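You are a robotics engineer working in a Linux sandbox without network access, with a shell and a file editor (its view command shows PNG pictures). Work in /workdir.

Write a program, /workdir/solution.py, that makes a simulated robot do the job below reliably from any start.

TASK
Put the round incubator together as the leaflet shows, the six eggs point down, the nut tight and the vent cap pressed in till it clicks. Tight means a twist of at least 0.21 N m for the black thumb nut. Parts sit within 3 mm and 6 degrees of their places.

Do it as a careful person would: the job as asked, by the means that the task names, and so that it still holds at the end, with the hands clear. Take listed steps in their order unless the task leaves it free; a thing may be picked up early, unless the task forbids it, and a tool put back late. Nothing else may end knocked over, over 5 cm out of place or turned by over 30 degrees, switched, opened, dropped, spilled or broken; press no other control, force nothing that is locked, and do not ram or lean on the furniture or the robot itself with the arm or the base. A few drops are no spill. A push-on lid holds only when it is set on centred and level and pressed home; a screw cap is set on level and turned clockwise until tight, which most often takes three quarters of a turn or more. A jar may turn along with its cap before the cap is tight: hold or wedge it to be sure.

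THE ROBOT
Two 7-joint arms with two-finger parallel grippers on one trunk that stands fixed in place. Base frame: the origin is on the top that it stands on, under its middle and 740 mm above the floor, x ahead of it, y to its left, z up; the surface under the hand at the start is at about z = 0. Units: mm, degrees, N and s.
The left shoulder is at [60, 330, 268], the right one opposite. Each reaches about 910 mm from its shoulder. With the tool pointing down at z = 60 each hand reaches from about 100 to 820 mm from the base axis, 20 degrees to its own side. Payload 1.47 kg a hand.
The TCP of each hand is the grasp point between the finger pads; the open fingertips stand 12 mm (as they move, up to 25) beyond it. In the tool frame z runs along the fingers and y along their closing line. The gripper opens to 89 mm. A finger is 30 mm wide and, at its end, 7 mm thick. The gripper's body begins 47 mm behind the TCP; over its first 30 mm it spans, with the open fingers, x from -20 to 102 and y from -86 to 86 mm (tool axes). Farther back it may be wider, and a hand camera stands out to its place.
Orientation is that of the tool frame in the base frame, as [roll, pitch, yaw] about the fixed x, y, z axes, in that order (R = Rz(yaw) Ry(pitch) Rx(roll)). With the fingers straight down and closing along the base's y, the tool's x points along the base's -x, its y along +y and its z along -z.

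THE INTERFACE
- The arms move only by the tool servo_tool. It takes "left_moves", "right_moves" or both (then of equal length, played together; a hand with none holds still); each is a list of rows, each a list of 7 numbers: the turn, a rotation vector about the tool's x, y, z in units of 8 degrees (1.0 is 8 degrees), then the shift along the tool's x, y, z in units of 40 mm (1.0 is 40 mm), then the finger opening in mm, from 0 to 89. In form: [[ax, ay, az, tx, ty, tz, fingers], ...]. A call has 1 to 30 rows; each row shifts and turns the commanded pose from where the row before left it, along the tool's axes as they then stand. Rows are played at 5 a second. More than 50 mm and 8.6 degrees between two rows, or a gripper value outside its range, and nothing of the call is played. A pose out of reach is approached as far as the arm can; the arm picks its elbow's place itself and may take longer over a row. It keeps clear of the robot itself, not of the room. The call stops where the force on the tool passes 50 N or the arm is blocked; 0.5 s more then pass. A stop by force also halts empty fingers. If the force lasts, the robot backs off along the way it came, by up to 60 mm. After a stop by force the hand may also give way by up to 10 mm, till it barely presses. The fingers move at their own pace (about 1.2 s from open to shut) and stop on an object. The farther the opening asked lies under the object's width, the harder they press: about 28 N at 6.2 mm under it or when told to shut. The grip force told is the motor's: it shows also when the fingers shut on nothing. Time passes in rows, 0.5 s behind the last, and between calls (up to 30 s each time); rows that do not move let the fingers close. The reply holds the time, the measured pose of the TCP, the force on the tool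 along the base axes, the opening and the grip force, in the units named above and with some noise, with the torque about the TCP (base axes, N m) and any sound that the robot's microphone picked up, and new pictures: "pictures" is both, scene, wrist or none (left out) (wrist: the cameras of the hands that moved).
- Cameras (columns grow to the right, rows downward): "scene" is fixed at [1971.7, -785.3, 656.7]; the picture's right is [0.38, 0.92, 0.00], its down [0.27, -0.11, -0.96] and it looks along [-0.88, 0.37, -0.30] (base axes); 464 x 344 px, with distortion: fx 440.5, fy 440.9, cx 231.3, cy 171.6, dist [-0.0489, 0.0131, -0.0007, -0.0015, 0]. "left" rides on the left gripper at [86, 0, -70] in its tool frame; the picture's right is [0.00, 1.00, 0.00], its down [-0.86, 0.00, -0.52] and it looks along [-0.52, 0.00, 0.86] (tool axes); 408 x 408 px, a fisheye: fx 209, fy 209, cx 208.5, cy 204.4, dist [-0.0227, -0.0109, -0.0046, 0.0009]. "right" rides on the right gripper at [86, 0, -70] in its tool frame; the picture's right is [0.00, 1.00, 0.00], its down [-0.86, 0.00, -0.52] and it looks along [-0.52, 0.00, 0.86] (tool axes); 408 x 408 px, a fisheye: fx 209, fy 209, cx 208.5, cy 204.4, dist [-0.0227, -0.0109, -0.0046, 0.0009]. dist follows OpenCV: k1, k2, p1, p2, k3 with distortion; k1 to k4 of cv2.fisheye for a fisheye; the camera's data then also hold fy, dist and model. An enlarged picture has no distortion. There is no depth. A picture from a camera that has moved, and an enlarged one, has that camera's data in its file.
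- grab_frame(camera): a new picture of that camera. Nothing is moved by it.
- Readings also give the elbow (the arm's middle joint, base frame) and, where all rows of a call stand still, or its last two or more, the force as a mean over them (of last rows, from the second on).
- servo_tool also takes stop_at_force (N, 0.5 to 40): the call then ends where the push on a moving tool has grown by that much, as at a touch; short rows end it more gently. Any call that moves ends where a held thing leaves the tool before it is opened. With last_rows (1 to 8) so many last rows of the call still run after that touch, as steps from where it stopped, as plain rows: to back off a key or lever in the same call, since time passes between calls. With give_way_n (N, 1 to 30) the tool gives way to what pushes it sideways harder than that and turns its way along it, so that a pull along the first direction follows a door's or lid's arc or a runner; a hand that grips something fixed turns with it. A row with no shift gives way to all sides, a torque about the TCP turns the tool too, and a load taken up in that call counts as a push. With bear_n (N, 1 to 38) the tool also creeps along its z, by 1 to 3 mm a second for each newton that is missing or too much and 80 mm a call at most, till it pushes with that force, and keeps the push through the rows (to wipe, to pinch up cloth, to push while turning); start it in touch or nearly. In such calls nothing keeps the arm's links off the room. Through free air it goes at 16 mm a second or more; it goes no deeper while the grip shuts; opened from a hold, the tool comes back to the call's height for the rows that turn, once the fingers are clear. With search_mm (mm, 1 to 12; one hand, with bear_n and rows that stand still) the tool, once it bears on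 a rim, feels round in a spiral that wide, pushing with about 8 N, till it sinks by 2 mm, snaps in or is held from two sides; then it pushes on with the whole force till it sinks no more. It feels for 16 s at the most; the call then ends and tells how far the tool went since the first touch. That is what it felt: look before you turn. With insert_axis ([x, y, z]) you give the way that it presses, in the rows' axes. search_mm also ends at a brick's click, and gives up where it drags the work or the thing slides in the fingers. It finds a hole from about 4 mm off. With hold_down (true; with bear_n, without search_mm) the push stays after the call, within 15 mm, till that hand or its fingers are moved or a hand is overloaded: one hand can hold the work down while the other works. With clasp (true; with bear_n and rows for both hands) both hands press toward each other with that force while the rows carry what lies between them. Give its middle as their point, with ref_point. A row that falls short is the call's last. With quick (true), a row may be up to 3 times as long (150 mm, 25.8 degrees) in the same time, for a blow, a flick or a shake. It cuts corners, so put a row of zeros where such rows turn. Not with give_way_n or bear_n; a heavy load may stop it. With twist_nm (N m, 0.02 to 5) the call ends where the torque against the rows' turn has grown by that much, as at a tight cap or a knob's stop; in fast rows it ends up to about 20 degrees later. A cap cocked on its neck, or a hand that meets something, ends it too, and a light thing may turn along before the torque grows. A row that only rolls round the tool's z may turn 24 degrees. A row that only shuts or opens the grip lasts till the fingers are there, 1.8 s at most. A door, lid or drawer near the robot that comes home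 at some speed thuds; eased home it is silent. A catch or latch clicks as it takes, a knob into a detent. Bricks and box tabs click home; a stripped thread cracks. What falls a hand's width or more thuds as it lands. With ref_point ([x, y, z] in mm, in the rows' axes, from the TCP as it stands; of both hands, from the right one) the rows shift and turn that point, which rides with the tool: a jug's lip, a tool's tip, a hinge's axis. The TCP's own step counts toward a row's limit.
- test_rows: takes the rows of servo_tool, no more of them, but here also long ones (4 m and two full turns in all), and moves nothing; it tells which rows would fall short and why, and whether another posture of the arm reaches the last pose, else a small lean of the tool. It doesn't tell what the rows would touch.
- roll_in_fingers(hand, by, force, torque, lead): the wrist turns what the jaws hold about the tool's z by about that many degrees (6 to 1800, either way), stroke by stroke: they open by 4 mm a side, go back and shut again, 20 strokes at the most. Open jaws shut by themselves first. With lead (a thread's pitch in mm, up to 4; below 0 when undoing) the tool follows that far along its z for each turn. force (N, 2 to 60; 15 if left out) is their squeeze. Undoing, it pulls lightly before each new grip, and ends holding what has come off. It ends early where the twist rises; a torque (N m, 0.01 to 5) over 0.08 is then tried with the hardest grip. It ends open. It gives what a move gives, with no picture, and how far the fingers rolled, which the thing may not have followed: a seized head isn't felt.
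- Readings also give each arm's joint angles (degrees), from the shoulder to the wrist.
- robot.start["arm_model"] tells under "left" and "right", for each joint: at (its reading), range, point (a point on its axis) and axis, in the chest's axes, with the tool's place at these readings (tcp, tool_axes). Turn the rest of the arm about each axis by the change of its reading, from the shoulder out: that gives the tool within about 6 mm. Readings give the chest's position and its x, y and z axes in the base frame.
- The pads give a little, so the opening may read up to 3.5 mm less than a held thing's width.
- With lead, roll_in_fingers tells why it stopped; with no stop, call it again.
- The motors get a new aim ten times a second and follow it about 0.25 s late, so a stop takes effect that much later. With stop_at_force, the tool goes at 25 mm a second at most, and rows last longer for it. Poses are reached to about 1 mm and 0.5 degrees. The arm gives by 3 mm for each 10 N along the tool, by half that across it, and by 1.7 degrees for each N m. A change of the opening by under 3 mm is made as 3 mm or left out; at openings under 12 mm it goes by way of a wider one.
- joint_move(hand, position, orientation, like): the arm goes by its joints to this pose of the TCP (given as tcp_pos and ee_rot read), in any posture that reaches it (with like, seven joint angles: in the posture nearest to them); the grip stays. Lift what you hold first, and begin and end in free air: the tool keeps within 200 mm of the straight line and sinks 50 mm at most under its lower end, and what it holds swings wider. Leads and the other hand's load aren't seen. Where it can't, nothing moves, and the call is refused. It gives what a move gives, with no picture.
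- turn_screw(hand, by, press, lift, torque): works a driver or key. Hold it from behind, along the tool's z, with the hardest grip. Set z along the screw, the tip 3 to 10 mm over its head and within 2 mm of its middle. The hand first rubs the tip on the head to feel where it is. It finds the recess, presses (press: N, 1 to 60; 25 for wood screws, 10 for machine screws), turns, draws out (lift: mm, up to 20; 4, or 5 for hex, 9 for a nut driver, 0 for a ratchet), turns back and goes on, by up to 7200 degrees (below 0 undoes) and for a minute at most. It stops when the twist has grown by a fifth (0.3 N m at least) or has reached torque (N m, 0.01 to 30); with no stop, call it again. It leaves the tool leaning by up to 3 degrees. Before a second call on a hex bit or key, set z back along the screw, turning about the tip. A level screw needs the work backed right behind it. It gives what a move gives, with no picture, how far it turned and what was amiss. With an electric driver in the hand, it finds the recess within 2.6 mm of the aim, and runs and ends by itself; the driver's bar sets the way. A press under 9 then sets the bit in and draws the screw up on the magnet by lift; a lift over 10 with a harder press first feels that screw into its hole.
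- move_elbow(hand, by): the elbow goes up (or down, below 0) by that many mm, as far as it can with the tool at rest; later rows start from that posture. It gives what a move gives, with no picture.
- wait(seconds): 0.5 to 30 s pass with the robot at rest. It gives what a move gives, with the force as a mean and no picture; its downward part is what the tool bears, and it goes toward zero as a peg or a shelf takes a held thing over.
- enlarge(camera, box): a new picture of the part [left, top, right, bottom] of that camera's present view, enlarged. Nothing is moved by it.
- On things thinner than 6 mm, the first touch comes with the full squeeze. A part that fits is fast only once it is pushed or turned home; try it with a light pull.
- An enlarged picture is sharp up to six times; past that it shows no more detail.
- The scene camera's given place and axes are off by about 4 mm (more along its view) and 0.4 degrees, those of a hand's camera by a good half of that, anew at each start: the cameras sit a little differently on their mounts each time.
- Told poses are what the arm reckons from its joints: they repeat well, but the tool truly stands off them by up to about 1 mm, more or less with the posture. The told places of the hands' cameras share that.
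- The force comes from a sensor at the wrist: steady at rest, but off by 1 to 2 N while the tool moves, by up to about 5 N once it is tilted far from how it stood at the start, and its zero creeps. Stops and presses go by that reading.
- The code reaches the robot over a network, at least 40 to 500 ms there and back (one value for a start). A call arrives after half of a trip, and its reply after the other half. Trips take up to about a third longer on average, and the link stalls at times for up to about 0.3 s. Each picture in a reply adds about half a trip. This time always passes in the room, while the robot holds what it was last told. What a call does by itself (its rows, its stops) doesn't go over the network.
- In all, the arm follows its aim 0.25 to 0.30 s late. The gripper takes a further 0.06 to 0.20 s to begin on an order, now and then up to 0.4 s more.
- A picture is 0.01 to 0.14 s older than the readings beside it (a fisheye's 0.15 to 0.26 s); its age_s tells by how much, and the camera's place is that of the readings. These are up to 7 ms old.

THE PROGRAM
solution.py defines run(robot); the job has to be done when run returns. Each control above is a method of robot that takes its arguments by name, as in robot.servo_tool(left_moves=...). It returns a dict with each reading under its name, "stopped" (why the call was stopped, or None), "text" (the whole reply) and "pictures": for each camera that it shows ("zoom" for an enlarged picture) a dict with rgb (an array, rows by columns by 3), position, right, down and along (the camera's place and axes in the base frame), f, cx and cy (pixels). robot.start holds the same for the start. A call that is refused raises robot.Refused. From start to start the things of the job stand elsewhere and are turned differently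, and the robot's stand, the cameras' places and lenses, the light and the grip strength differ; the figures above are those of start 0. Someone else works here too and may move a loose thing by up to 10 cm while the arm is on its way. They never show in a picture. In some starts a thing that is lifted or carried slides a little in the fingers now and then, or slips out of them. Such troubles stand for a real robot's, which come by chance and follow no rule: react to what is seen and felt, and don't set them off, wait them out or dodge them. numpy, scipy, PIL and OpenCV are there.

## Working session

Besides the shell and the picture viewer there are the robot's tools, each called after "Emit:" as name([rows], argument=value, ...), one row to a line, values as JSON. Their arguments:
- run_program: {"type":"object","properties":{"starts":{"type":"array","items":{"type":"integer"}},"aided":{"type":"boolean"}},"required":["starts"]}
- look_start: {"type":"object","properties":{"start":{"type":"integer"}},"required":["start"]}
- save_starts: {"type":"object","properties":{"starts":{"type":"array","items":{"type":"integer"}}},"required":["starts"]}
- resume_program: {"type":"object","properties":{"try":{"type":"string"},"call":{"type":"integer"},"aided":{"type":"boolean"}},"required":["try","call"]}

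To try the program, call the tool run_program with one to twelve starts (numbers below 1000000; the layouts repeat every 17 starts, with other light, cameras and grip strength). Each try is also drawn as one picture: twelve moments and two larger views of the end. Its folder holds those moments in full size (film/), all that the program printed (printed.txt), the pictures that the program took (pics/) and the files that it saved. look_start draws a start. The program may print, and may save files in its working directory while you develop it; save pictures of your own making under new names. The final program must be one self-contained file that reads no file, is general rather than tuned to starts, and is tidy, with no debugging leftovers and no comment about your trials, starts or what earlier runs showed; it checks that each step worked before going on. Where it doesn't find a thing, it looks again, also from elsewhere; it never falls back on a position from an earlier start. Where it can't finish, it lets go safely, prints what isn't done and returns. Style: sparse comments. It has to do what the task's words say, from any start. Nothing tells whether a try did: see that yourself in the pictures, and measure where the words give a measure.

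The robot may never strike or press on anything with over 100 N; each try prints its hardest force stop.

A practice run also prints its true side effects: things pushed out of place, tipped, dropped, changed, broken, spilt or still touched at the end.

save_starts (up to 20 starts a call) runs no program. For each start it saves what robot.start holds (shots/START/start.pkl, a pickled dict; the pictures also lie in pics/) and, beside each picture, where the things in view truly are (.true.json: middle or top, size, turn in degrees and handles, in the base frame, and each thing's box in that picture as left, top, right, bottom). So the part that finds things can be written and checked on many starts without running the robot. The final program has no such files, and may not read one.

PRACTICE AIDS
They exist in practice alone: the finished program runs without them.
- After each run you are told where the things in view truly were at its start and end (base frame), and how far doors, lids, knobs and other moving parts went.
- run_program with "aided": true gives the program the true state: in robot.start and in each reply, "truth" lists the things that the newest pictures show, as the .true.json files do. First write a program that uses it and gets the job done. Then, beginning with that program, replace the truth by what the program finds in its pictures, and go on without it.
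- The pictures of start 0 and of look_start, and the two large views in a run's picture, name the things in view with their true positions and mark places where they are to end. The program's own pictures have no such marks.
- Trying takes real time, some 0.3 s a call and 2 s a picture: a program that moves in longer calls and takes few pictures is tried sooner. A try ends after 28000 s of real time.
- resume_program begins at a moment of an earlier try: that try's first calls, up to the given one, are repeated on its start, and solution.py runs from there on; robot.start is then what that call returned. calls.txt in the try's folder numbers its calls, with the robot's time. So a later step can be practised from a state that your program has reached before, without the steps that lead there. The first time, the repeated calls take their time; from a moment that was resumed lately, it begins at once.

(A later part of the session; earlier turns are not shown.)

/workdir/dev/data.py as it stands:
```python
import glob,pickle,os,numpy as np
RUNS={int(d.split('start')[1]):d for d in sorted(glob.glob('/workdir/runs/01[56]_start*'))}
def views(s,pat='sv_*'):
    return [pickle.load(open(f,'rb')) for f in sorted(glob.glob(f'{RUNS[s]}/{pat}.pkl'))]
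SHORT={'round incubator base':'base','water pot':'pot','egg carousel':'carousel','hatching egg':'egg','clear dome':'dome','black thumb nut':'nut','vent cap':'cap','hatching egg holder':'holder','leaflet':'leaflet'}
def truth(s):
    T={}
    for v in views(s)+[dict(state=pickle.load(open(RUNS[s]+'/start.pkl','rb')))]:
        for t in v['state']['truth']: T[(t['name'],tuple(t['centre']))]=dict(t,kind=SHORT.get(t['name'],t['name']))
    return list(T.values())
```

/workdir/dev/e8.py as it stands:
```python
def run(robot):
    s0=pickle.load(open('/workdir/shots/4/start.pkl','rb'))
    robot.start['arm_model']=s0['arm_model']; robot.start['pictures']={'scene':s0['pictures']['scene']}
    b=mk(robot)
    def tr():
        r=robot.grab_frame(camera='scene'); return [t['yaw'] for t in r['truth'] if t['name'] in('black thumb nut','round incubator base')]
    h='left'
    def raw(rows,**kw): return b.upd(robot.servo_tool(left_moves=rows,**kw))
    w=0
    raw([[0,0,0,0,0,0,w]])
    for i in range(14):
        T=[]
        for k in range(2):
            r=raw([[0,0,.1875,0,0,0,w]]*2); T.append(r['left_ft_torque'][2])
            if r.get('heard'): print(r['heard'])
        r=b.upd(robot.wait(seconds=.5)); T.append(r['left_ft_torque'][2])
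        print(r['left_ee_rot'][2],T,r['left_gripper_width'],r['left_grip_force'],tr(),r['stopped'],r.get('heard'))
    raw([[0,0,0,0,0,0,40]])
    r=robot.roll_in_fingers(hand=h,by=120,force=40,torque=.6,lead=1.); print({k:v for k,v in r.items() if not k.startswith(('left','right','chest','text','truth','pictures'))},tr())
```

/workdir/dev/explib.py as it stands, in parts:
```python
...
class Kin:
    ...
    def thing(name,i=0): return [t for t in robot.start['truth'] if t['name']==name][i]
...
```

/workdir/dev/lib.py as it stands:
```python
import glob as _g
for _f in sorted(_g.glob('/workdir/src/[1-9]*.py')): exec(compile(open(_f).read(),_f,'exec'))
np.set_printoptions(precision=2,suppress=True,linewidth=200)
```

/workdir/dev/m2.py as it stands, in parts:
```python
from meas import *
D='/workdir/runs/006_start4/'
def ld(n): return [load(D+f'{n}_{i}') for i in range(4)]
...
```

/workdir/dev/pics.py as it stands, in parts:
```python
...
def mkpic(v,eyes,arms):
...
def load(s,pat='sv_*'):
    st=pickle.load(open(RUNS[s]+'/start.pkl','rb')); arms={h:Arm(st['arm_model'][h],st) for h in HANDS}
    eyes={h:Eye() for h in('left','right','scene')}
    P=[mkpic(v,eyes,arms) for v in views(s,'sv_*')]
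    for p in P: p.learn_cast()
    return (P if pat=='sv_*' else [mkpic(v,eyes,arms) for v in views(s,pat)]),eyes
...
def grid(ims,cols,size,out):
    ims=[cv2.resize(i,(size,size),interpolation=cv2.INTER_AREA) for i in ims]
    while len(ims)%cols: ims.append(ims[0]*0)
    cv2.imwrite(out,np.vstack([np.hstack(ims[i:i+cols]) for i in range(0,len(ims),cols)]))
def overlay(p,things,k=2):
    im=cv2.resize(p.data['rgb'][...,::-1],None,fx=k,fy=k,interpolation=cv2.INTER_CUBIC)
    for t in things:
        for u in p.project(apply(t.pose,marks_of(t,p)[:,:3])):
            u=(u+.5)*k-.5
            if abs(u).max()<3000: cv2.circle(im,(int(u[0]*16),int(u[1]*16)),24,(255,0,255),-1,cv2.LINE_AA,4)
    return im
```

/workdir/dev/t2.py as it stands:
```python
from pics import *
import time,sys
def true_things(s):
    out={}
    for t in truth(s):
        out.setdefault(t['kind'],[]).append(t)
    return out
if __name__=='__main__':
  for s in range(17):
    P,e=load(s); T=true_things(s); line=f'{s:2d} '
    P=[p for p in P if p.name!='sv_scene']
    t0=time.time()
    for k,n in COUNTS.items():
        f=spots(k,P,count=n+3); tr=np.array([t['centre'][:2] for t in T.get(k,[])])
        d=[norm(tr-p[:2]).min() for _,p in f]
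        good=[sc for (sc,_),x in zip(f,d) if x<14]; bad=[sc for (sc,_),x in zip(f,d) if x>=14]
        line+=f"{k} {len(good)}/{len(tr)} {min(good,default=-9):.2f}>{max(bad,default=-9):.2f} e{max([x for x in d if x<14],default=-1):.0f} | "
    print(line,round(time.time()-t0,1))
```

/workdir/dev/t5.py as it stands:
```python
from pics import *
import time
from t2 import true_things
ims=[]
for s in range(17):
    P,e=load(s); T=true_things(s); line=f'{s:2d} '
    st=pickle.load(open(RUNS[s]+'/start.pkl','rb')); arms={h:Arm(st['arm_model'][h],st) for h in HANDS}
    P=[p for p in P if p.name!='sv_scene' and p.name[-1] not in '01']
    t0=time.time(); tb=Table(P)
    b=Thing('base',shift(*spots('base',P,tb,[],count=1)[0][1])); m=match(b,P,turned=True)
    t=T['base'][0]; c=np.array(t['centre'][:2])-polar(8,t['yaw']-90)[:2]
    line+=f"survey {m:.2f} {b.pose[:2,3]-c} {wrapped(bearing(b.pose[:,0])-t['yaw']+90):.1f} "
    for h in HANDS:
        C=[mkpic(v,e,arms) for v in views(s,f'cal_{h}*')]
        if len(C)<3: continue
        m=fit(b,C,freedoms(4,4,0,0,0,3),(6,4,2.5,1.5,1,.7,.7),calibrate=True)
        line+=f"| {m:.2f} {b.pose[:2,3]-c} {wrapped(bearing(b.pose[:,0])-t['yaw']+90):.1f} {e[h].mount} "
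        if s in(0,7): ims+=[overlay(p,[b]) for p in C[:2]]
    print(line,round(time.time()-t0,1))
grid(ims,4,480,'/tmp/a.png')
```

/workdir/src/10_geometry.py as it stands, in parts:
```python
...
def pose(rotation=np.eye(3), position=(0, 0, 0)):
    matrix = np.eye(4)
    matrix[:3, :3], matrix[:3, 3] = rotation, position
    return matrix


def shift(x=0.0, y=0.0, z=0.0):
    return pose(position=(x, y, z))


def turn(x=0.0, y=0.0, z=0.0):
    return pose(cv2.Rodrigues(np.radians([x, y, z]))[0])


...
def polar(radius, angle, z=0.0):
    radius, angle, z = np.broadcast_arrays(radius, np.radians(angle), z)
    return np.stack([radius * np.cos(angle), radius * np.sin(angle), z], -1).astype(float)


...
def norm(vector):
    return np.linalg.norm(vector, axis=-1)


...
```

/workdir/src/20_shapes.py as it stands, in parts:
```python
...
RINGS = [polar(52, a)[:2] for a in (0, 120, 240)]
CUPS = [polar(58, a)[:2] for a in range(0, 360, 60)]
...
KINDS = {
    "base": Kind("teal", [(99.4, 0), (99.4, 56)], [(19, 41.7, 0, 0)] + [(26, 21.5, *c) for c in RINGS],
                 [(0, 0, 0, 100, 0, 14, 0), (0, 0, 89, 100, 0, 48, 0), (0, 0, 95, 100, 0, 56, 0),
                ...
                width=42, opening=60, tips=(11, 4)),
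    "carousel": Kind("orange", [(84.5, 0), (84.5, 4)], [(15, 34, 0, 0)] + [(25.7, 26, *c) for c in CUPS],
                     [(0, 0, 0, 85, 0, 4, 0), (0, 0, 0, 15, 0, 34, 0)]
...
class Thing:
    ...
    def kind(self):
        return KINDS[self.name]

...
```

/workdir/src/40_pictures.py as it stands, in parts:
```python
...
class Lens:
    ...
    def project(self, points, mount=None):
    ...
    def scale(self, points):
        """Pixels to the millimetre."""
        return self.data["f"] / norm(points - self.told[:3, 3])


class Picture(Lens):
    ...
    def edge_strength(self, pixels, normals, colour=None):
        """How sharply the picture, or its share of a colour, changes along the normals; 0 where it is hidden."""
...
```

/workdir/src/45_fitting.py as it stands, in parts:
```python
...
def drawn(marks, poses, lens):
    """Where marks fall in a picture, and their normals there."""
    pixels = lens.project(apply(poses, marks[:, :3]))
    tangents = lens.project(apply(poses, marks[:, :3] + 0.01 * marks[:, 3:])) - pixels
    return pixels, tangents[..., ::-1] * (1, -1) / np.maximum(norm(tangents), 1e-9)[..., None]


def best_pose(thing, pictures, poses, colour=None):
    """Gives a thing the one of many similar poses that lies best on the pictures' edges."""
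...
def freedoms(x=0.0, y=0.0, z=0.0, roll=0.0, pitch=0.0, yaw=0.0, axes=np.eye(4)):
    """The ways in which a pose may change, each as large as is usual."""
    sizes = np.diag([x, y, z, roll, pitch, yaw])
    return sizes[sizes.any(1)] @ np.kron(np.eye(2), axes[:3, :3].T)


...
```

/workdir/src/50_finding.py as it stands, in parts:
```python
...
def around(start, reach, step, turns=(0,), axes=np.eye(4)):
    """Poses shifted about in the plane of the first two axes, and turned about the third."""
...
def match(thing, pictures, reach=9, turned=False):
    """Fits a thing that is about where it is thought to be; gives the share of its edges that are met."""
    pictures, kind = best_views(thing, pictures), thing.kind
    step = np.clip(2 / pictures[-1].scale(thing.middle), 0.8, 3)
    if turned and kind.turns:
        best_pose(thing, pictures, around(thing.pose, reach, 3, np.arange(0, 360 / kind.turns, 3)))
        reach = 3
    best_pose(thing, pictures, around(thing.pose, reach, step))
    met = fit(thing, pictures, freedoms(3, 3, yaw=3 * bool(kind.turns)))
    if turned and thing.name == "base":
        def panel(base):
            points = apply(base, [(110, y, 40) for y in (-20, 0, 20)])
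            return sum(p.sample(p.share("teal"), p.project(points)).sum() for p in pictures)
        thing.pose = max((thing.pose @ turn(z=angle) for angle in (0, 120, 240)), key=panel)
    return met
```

View /tmp/a.png

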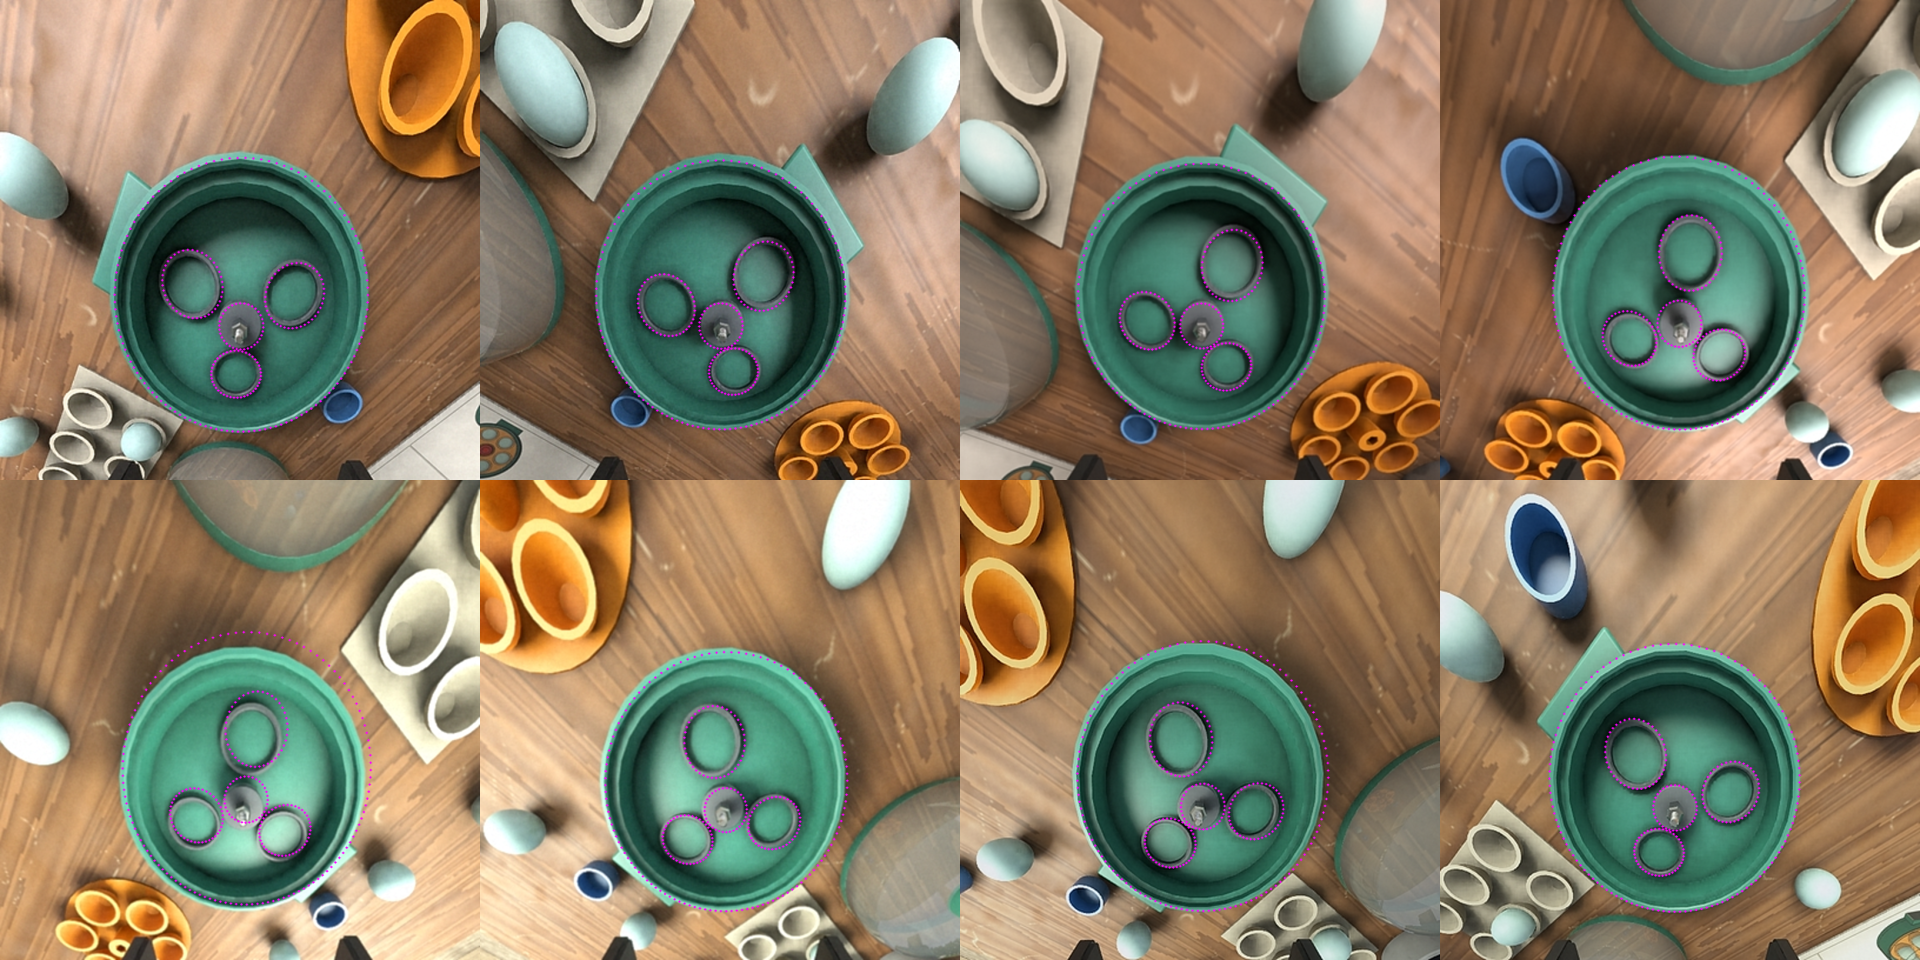

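```bash
cd /workdir; python - <<'EOF'
p='/workdir/src/20_shapes.py'; s=open(p).read()
s=s.replace('''[(19, 41.7, 0, 0)] + [(26, 21.5, *c) for c in RINGS],''','''
                 [(95, 56, 0, 0), (19, 41.7, 0, 0)] + [(r, 21.5, *c) for c in RINGS for r in (22.2, 26)],''').replace("56)], \n","56)],\n")
s=s.replace('''[(15, 34, 0, 0)] + [(25.7, 26, *c) for c in CUPS],''','''
                     [(15, 34, 0, 0)] + [(r, 26, *c) for c in CUPS for r in (21.5, 25.7)],''').replace("4)], \n","4)],\n")
open(p,'w').write(s)
p='/workdir/src/50_finding.py'; s=open(p).read()
s=s.replace('''        reach = 3
    best_pose(thing, pictures, around(thing.pose, reach, step))
    met = fit(thing, pictures, freedoms(3, 3, yaw=3 * bool(kind.turns)))
''','''    freedom = freedoms(4, 4, yaw=3 * bool(kind.turns))
    best_pose(thing, pictures, around(thing.pose, reach, 3), kind.colour)
    fit(thing, pictures, freedom, (5, 3), kind.colour)
    best_pose(thing, pictures, around(thing.pose, 3 * step, step))
    met = fit(thing, pictures, freedom)
''')
open(p,'w').write(s)
EOF
cd dev; python - <<'EOF'
s=open('t5.py').read()
s=s.replace("m=fit(b,C,freedoms(4,4,0,0,0,3),(6,4,2.5,1.5,1,.7,.7),calibrate=True)","fit(b,C,freedoms(4,4,yaw=3),(10,7,5,3,2),'teal',True); m=fit(b,C,freedoms(4,4,0,0,0,3),(1.5,1,.7,.7),calibrate=True)")
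open('t5.py','w').write(s)
EOF
python t5.py
```

```text
 0 survey 0.43 [0.68 3.02] -0.8 | 0.67 [-0.48  0.73] 0.0 [-0.77  0.67  1.44  0.05 -0.14 -0.01] | 0.65 [ 0.58 -0.33] -0.2 [ 0.33  1.37  0.43  0.04 -0.32 -0.01]  2.6
 1 survey 0.51 [-0.77  2.11] 0.4 | 0.71 [0.72 0.71] 0.2 [ 2.3   0.01 -2.13 -0.17  0.12 -0.  ] | 0.73 [-0.47 -1.07] 0.2 [-1.21 -0.14 -1.07 -0.15  0.05  0.  ]  2.4
 2 survey 0.38 [-1.06 -3.68] 0.4 | 0.71 [ 0.45 -1.13] -0.1 [-1.86 -0.77 -1.01  0.07 -0.14  0.01] | 0.72 [-2.22 -1.01] -0.2 [ 1.8   0.35 -0.44 -0.22  0.02 -0.01]  2.3
 3 survey 0.42 [ 3.21 -0.36] 0.8 | 0.68 [ 1.6  -0.22] 0.1 [-0.41 -0.03 -0.46 -0.08 -0.15  0.  ] | 0.68 [0.07 0.65] 0.0 [-0.79  1.19  2.38 -0.16 -0.17 -0.01]  2.2
 4 survey 0.43 [ 2.37 -1.17] 0.4 | 0.70 [0.64 0.57] -0.0 [-2.46 -1.15  2.03 -0.03 -0.13  0.03] | 0.71 [ 0.15 -0.8 ] -0.1 [-2.35  1.94 -1.5  -0.11 -0.18  0.05]  2.2
 5 survey 0.48 [-1.14 -2.16] 0.6 | 0.70 [-1.11  0.61] -0.2 [-1.01 -2.43 -0.22  0.19 -0.12  0.02] | 0.69 [0.7  0.47] -0.0 [ 0.69  2.    1.96 -0.06  0.01 -0.04]  2.8
 6 survey 0.46 [ 1.68 -0.78] 0.2 | 0.69 [-1.27  0.  ] -0.3 [-3.37  0.69  5.88 -0.17 -0.19  0.03] | 0.71 [0.41 0.15] -0.4 [-0.67 -1.08  2.98 -0.    0.09  0.02]  2.9
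 7 survey 0.38 [-4.83 -0.15] 0.3 | 0.67 [ 0.22 -0.69] 0.0 [ 3.25 -1.45 -5.58 -0.16 -0.16 -0.01] | 0.68 [-0.66  0.38] -0.0 [ 2.72  2.45 -1.44 -0.39 -0.1  -0.03]  2.4
 8 survey 0.47 [ 2.46 -1.24] 0.9 | 0.71 [ 0.34 -0.9 ] -0.5 [-2.67  0.84  0.76 -0.09 -0.04 -0.02] | 0.69 [-0.4   0.73] -0.6 [-0.64 -1.36  2.26  0.06  0.17 -0.01]  2.4
 9 survey 0.43 [ 1.1  -2.02] -4.2 | 0.72 [ 0.38 -0.19] 0.1 [ 0.55 -0.35 -1.17  0.04 -0.06 -0.03] | 0.65 [-0.47 -1.52] 0.2 [-0.39 -1.4   3.45  0.09  0.03  0.08]  2.3
10 survey 0.47 [ 3.52 -2.25] 0.1 | 0.69 [-0.13 -0.01] -0.2 [-1.43  0.04  3.07 -0.02 -0.14  0.04] | 0.69 [ 1.13 -1.26] 0.0 [-1.14 -4.28  0.83  0.05 -0.2   0.02]  2.4
11 survey 0.43 [ 4.22 -1.16] 1.2 | 0.69 [1.44 0.44] 0.2 [-3.88  1.21  2.66  0.01  0.01 -0.01] | 0.70 [-1.06 -0.5 ] -0.0 [-0.28 -0.68  1.88 -0.01  0.01  0.07]  2.3
12 survey 0.42 [-1.48  1.19] -0.5 | 0.67 [-0.36 -0.4 ] -0.3 [ 1.07  1.47 -2.08 -0.03 -0.13 -0.03] | 0.68 [-1.97  0.99] 0.1 [ 0.62 -0.78 -2.71 -0.15 -0.16 -0.01]  2.3
13 survey 0.50 [1.51 1.68] 0.1 | 0.71 [-0.99  1.51] 0.2 [-1.2   1.57 -0.37 -0.1  -0.09 -0.06] | 0.73 [ 0.52 -0.11] 0.3 [ 0.26 -0.48 -2.32 -0.07 -0.01  0.  ]  2.4
14 survey 0.48 [-0.83  1.3 ] 0.4 | 0.71 [-0.54 -1.03] 0.1 [ 1.69  0.92 -2.84  0.11 -0.21 -0.01] | 0.71 [-1.45  0.15] 0.2 [-0.05  0.16  0.11  0.01 -0.13 -0.01]  2.2
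15 survey 0.50 [0.1 0.7] -0.5 | 0.71 [-0.13 -0.49] -0.2 [-0.57  0.3  -1.95 -0.07  0.13 -0.01]  2.0
16 survey 0.46 [-2.92 -3.11] -1.0 | 0.69 [ 1.41 -0.35] -0.2 [ 0.95  0.91 -7.15  0.08  0.06 -0.02] | 0.41 [-0.55 -1.46] -0.6 [ 0.99  0.12  8.33 -0.03  0.04  0.02]  2.6
```

```bash
cd /workdir/dev; cat > t6.py <<'EOF'
from pics import *
from t2 import true_things
K=KINDS['base']; K.rims=[(19, 41.7, 0, 0)] + [(r, 21.5, *c) for c in RINGS for r in (26,)]
data=[]
for s in (1,5,13,14,3,9):
    P,e=load(s); T=true_things(s)
    st=pickle.load(open(RUNS[s]+'/start.pkl','rb')); arms={h:Arm(st['arm_model'][h],st) for h in HANDS}
    t=T['base'][0]; c=np.array(t['centre'][:2])-polar(8,t['yaw']-90)[:2]
    for h in HANDS:
        b=Thing('base',shift(*c)@turn(z=t['yaw']-90))
        C=[mkpic(v,e,arms) for v in views(s,f'cal_{h}*')]
        fit(b,C,freedoms(4,4,yaw=3),(10,7,5,3,2),'teal',True); m=fit(b,C,freedoms(4,4,0,0,0,3),(1.5,1,.7,.7),calibrate=True)
        print(s,h,round(m,2),e[h].mount)
        if m>.8: data+=[(p,b) for p in C]
def scan(data,centres,rs,zs):
    S=np.zeros((len(zs),len(rs))); a=np.arange(0,360,6)
    for i,z in enumerate(zs):
        for j,r in enumerate(rs):
            M=np.vstack([np.c_[polar(r,a,z)+(*c,0),polar(1,a+90)] for c in centres])
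            S[i,j]=np.mean([np.mean((lambda v:v/(v+10))(p.edge_strength(*drawn(M,b.pose,p)))) for p,b in data])
    pk=(S==cv2.dilate(S,np.ones((5,5))))
    print([(round(rs[j],2),round(zs[i],2),round(S[i,j],2)) for i,j in zip(*np.nonzero(pk)) if S[i,j]>.7*S.max()])
np.set_printoptions(legacy='1.25')
scan(data[::2],[(0,0)],np.arange(86,102,.25),np.arange(45,60,.5))
scan(data[::2],RINGS,np.arange(19,28,.2),np.arange(12,24,.5))
scan(data[::2],[(0,0)],np.arange(16,22,.2),np.arange(38,46,.5))
EOF
python t6.py
```

```text
1 left 0.88 [ 1.58  0.22 -0.95 -0.1   0.28 -0.  ]
1 right 0.88 [-1.85 -0.12 -0.06 -0.14  0.18  0.  ]
5 left 0.87 [-1.62 -2.72  0.92  0.13 -0.    0.01]
5 right 0.85 [ 0.18  2.01  2.84 -0.04  0.11 -0.05]
13 left 0.88 [-1.89  1.69  0.73 -0.06  0.06 -0.07]
13 right 0.86 [-0.32 -0.39 -1.42 -0.04  0.11  0.  ]
14 left 0.88 [ 0.66  0.67 -1.94  0.06  0.02 -0.  ]
14 right 0.87 [-1.05 -0.03  0.89 -0.02  0.1  -0.02]
3 left 0.8 [-1.07 -0.06  0.36 -0.08 -0.02  0.  ]
3 right 0.82 [-1.58  1.34  3.29 -0.12  0.   -0.01]
9 left 0.85 [-0.24 -0.62 -0.46 -0.02  0.12 -0.04]
9 right 0.8 [-0.89 -1.53  4.15  0.06  0.16  0.09]
[(94.75, 54.5, 0.8), (99.25, 56.5, 0.77)]
[(19.0, 17.5, 0.52), (22.4, 17.5, 0.67), (26.0, 20.5, 0.72), (19.0, 23.5, 0.52)]
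[(18.6, 40.5, 0.68)]
```

```bash
cd /workdir/dev; cat > t7.py <<'EOF'
from pics import *
import glob
np.set_printoptions(legacy='1.25')
st=pickle.load(open('/workdir/shots/4/start.pkl','rb')); arms={h:Arm(st['arm_model'][h],st) for h in HANDS}
e={h:Eye() for h in('left','right','scene')}
def L(pat,run='006_start4'):
    out=[]
    for f in sorted(glob.glob(f'/workdir/runs/{run}/{pat}.pkl')):
        v=pickle.load(open(f,'rb'))
        if v['hand']!='scene': out.append(mkpic(v,e,arms))
    return out
from t2 import true_things
T=true_things(4)
def near(kind,p):
    return min(T[kind],key=lambda t:norm(p.project(np.array([t['centre']],float))[0]-204))
def scan(data,centres,rs,zs):
    S=np.zeros((len(zs),len(rs))); a=np.arange(0,360,6)
    for i,z in enumerate(zs):
        for j,r in enumerate(rs):
            M=np.vstack([np.c_[polar(r,a,z)+(*c,0),polar(1,a+90)] for c in centres])
            S[i,j]=np.mean([np.mean((lambda v:v/(v+20))(p.edge_strength(*drawn(M,b.pose,p)))) for p,b in data])
    pk=(S==cv2.dilate(S,np.ones((7,7))))
    print('   ',[(round(rs[j],2),round(zs[i],2),round(S[i,j],2)) for i,j in zip(*np.nonzero(pk)) if S[i,j]>.6*S.max()])
if __name__=='__main__':
  t=T['base'][0]; c=np.array(t['centre'][:2])-polar(8,t['yaw']-90)[:2]
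  KINDS['base'].rims=[(19, 41.7, 0, 0)] + [(r, 21.5, *c) for c in RINGS for r in (26,)]
  for h in HANDS:
    C=[p for p in L('base*')+L('shaft*') if p.data['hand']==h]
    b=Thing('base',shift(*c)@turn(z=t['yaw']-90))
    fit(b,C,freedoms(4,4,yaw=3),(10,7,5,3,2),'teal',True); m=fit(b,C,freedoms(4,4,0,0,0,3),(1.5,1,.7,.7),calibrate=True)
    print(h,[(p.name,round(p.scale(b.middle),1)) for p in C],m,e[h].mount,b.pose[:2,3]-c)
    if h=='left':
      D=[(p,b) for p in C]
      scan(D,[(0,0)],np.arange(86,102,.25),np.arange(45,60,.5))
      scan(D,RINGS,np.arange(20,28,.2),np.arange(12,24,.3))
      scan(D,[(0,0)],np.arange(16,22,.1),np.arange(38,46,.3))
  ims=[]
  for k,pat,scans in(('pot','pot_*',[([(0,0)],(16,23),(22,28))]),('cap','cap_*',[([(0,0)],(16,22),(22,28))]),('nut','nut_*',[([(0,0)],(2,5),(15,21)),([(0,0)],(12,17),(14,21))]),('egg','egg_*',[]),('carousel','[ch][au][rb]_*',[(CUPS,(19,28),(22,30)),([(0,0)],(13,17),(30,38)),([(0,0)],(82,87),(0,7))]),('dome','[dc]o[ml]*',[([(0,0)],(14,26),(90,98))]),('holder','holder*',[(WELLS,(18,29),(22,30))])):
    C=L(pat); t=near(k,C[0]); b=Thing(k,shift(*t['centre'][:2])@turn(z=t['yaw']))
    m=match(b,C); print(k,round(m,2),b.pose[:2,3]-t['centre'][:2],[round(p.scale(b.middle),1) for p in C])
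    for p in C:
        o=Thing(k,b.pose.copy()); m=match(o,[p]); print('  single',round(m,2),(o.pose[:3,3]-b.pose[:3,3])@p.tool[:3,:3],end='')
    print()
    for cs,r,z in scans: scan([(p,b) for p in C],cs,np.arange(*r,.1),np.arange(*z,.2))
    ims.append(overlay(C[0],[b]))
  grid(ims,4,480,'/tmp/a.png')
EOF
python t7.py
```

```text
left [('baseH_0', 1.2), ('baseH_1', 1.2), ('baseH_2', 1.2), ('baseH_3', 1.2), ('base_0', 1.2), ('base_1', 1.2), ('base_2', 1.2), ('base_3', 1.2), ('shaft_0', 4.7), ('shaft_1', 4.7), ('shaft_2', 4.7), ('shaft_3', 4.7)] 0.7643826557833204 [-3.62 -1.01  2.76 -0.04  0.11  0.07] [0.59 0.45]
    [(95.5, 45.0, 0.28), (88.0, 47.5, 0.28), (100.5, 48.0, 0.33), (87.25, 54.0, 0.25), (94.75, 54.5, 0.42), (99.25, 56.5, 0.4)]
    [(25.2, 12.3, 0.36), (22.0, 12.9, 0.34), (23.4, 15.9, 0.38), (22.2, 19.2, 0.41), (26.0, 21.3, 0.46)]
    [(18.7, 41.3, 0.47)]
right [('baseR_0', 1.3), ('baseR_1', 1.3), ('baseR_2', 1.3), ('baseR_3', 1.3)] 0.823863486856206 [-3.46  1.78 -0.74 -0.08 -0.01 -0.05] [-0.13 -0.69]
pot 0.6 [1.14 1.  ] [6.2, 6.2, 6.2, 6.2]
  single 0.55 [-0.1   0.18  0.  ]  single 0.61 [-0.05  0.27  0.  ]  single 0.68 [0.01 0.07 0.  ]  single 0.62 [ 0.14 -0.    0.  ]
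    [(17.8, 24.6, 0.72), (20.8, 24.6, 0.66)]
cap 0.68 [0.45 0.85] [6.6, 6.6, 6.7, 6.6]
  single 0.7 [-0.26  0.26  0.  ]  single 0.67 [-0.15 -0.25 -0.  ]  single 0.69 [-0.27  0.13 -0.  ]  single 0.73 [-0.16  0.09 -0.  ]
    [(19.8, 24.0, 0.47), (17.8, 26.0, 0.28)]
nut 0.69 [ 0.6 -0. ] [7.8, 7.7, 7.7, 7.7]
  single 0.72 [ 0.25  0.35 -0.  ]  single 0.72 [ 0.07  0.03 -0.  ]  single 0.75 [ 0.04 -0.08 -0.  ]  single 0.8 [-0.1   0.08  0.  ]
    [(3.3, 18.0, 0.56)]
    [(14.7, 17.0, 0.4), (13.5, 18.6, 0.27)]
egg 0.7 [0.33 0.15] [5.2, 5.2, 5.1, 5.2]
  single 0.64 [0.18 0.02 0.  ]  single 0.7 [ 0.09  0.04 -0.  ]  single 0.83 [ 0.07 -0.04  0.  ]  single 0.78 [ 0.11  0.07 -0.  ]
carousel 0.5 [ 0.39 -0.38] [1.4, 1.4, 1.4, 1.4, 6.7, 6.7, 6.7, 6.7]
  single 0.47 [ 0.21 -0.07 -0.  ]  single 0.52 [ 0.07 -0.18 -0.  ]  single 0.48 [ 0.08 -0.08 -0.  ]  single 0.51 [ 0.08 -0.13  0.  ]  single 0.89 [ 0.19  0.15 -0.  ]  single 0.89 [0.01 0.01 0.  ]  single 0.89 [0.16 0.03 0.  ]  single 0.91 [ 0.01  0.09 -0.  ]
    [(20.9, 25.2, 0.37), (25.5, 25.2, 0.39)]
    [(14.9, 33.8, 0.72)]
    [(84.3, 4.2, 0.24)]
dome 0.55 [ 0.77 -0.06] [5.7, 5.6, 5.7, 5.6, 1.4, 1.4, 1.4, 1.3]
  single 0.0 [  9.02 -13.37  -0.02]  single 0.53 [0.56 0.24 0.  ]  single 0.51 [-0.28 -0.15 -0.  ]  single 0.5 [-0.25  0.01 -0.  ]  single 0.0 [ 10.62 -15.75  -0.03]  single 0.65 [ 0.16 -0.04  0.  ]  single 0.64 [ 0.19 -0.27  0.  ]  single 0.66 [ 0.12 -0.25  0.  ]
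    [(15.3, 93.4, 0.41), (16.7, 95.0, 0.35), (23.7, 95.0, 0.37)]Traceback (most recent call last):
  File "/workdir/dev/t7.py", line 40, in <module>
    m=match(b,C); print(k,round(m,2),b.pose[:2,3]-t['centre'][:2],[round(p.scale(b.middle),1) for p in C])
  File "/workdir/src/50_finding.py", line 151, in match
    pictures, kind = best_views(thing, pictures), thing.kind
                     ~~~~~~~~~~^^^^^^^^^^^^^^^^^
  File "/workdir/src/50_finding.py", line 146, in best_views
    return sorted(pictures, key=worth)[-count:]
           ~~~~~~^^^^^^^^^^^^^^^^^^^^^
  File "/workdir/src/50_finding.py", line 144, in worth
    pixels = picture.project(thing.middle + thing.kind.radius * SPHERE)
                             ^^^^^^^^^^^^
  File "/workdir/src/20_shapes.py", line 78, in middle
    return apply(self.pose, self.kind.middle)
                            ^^^^^^^^^^^^^^^^
  File "/workdir/src/20_shapes.py", line 19, in middle
    return np.array([0, 0, (min(heights) + max(heights)) / 2])
                            ~~~^^^^^^^^^
ValueError: min() iterable argument is empty
```

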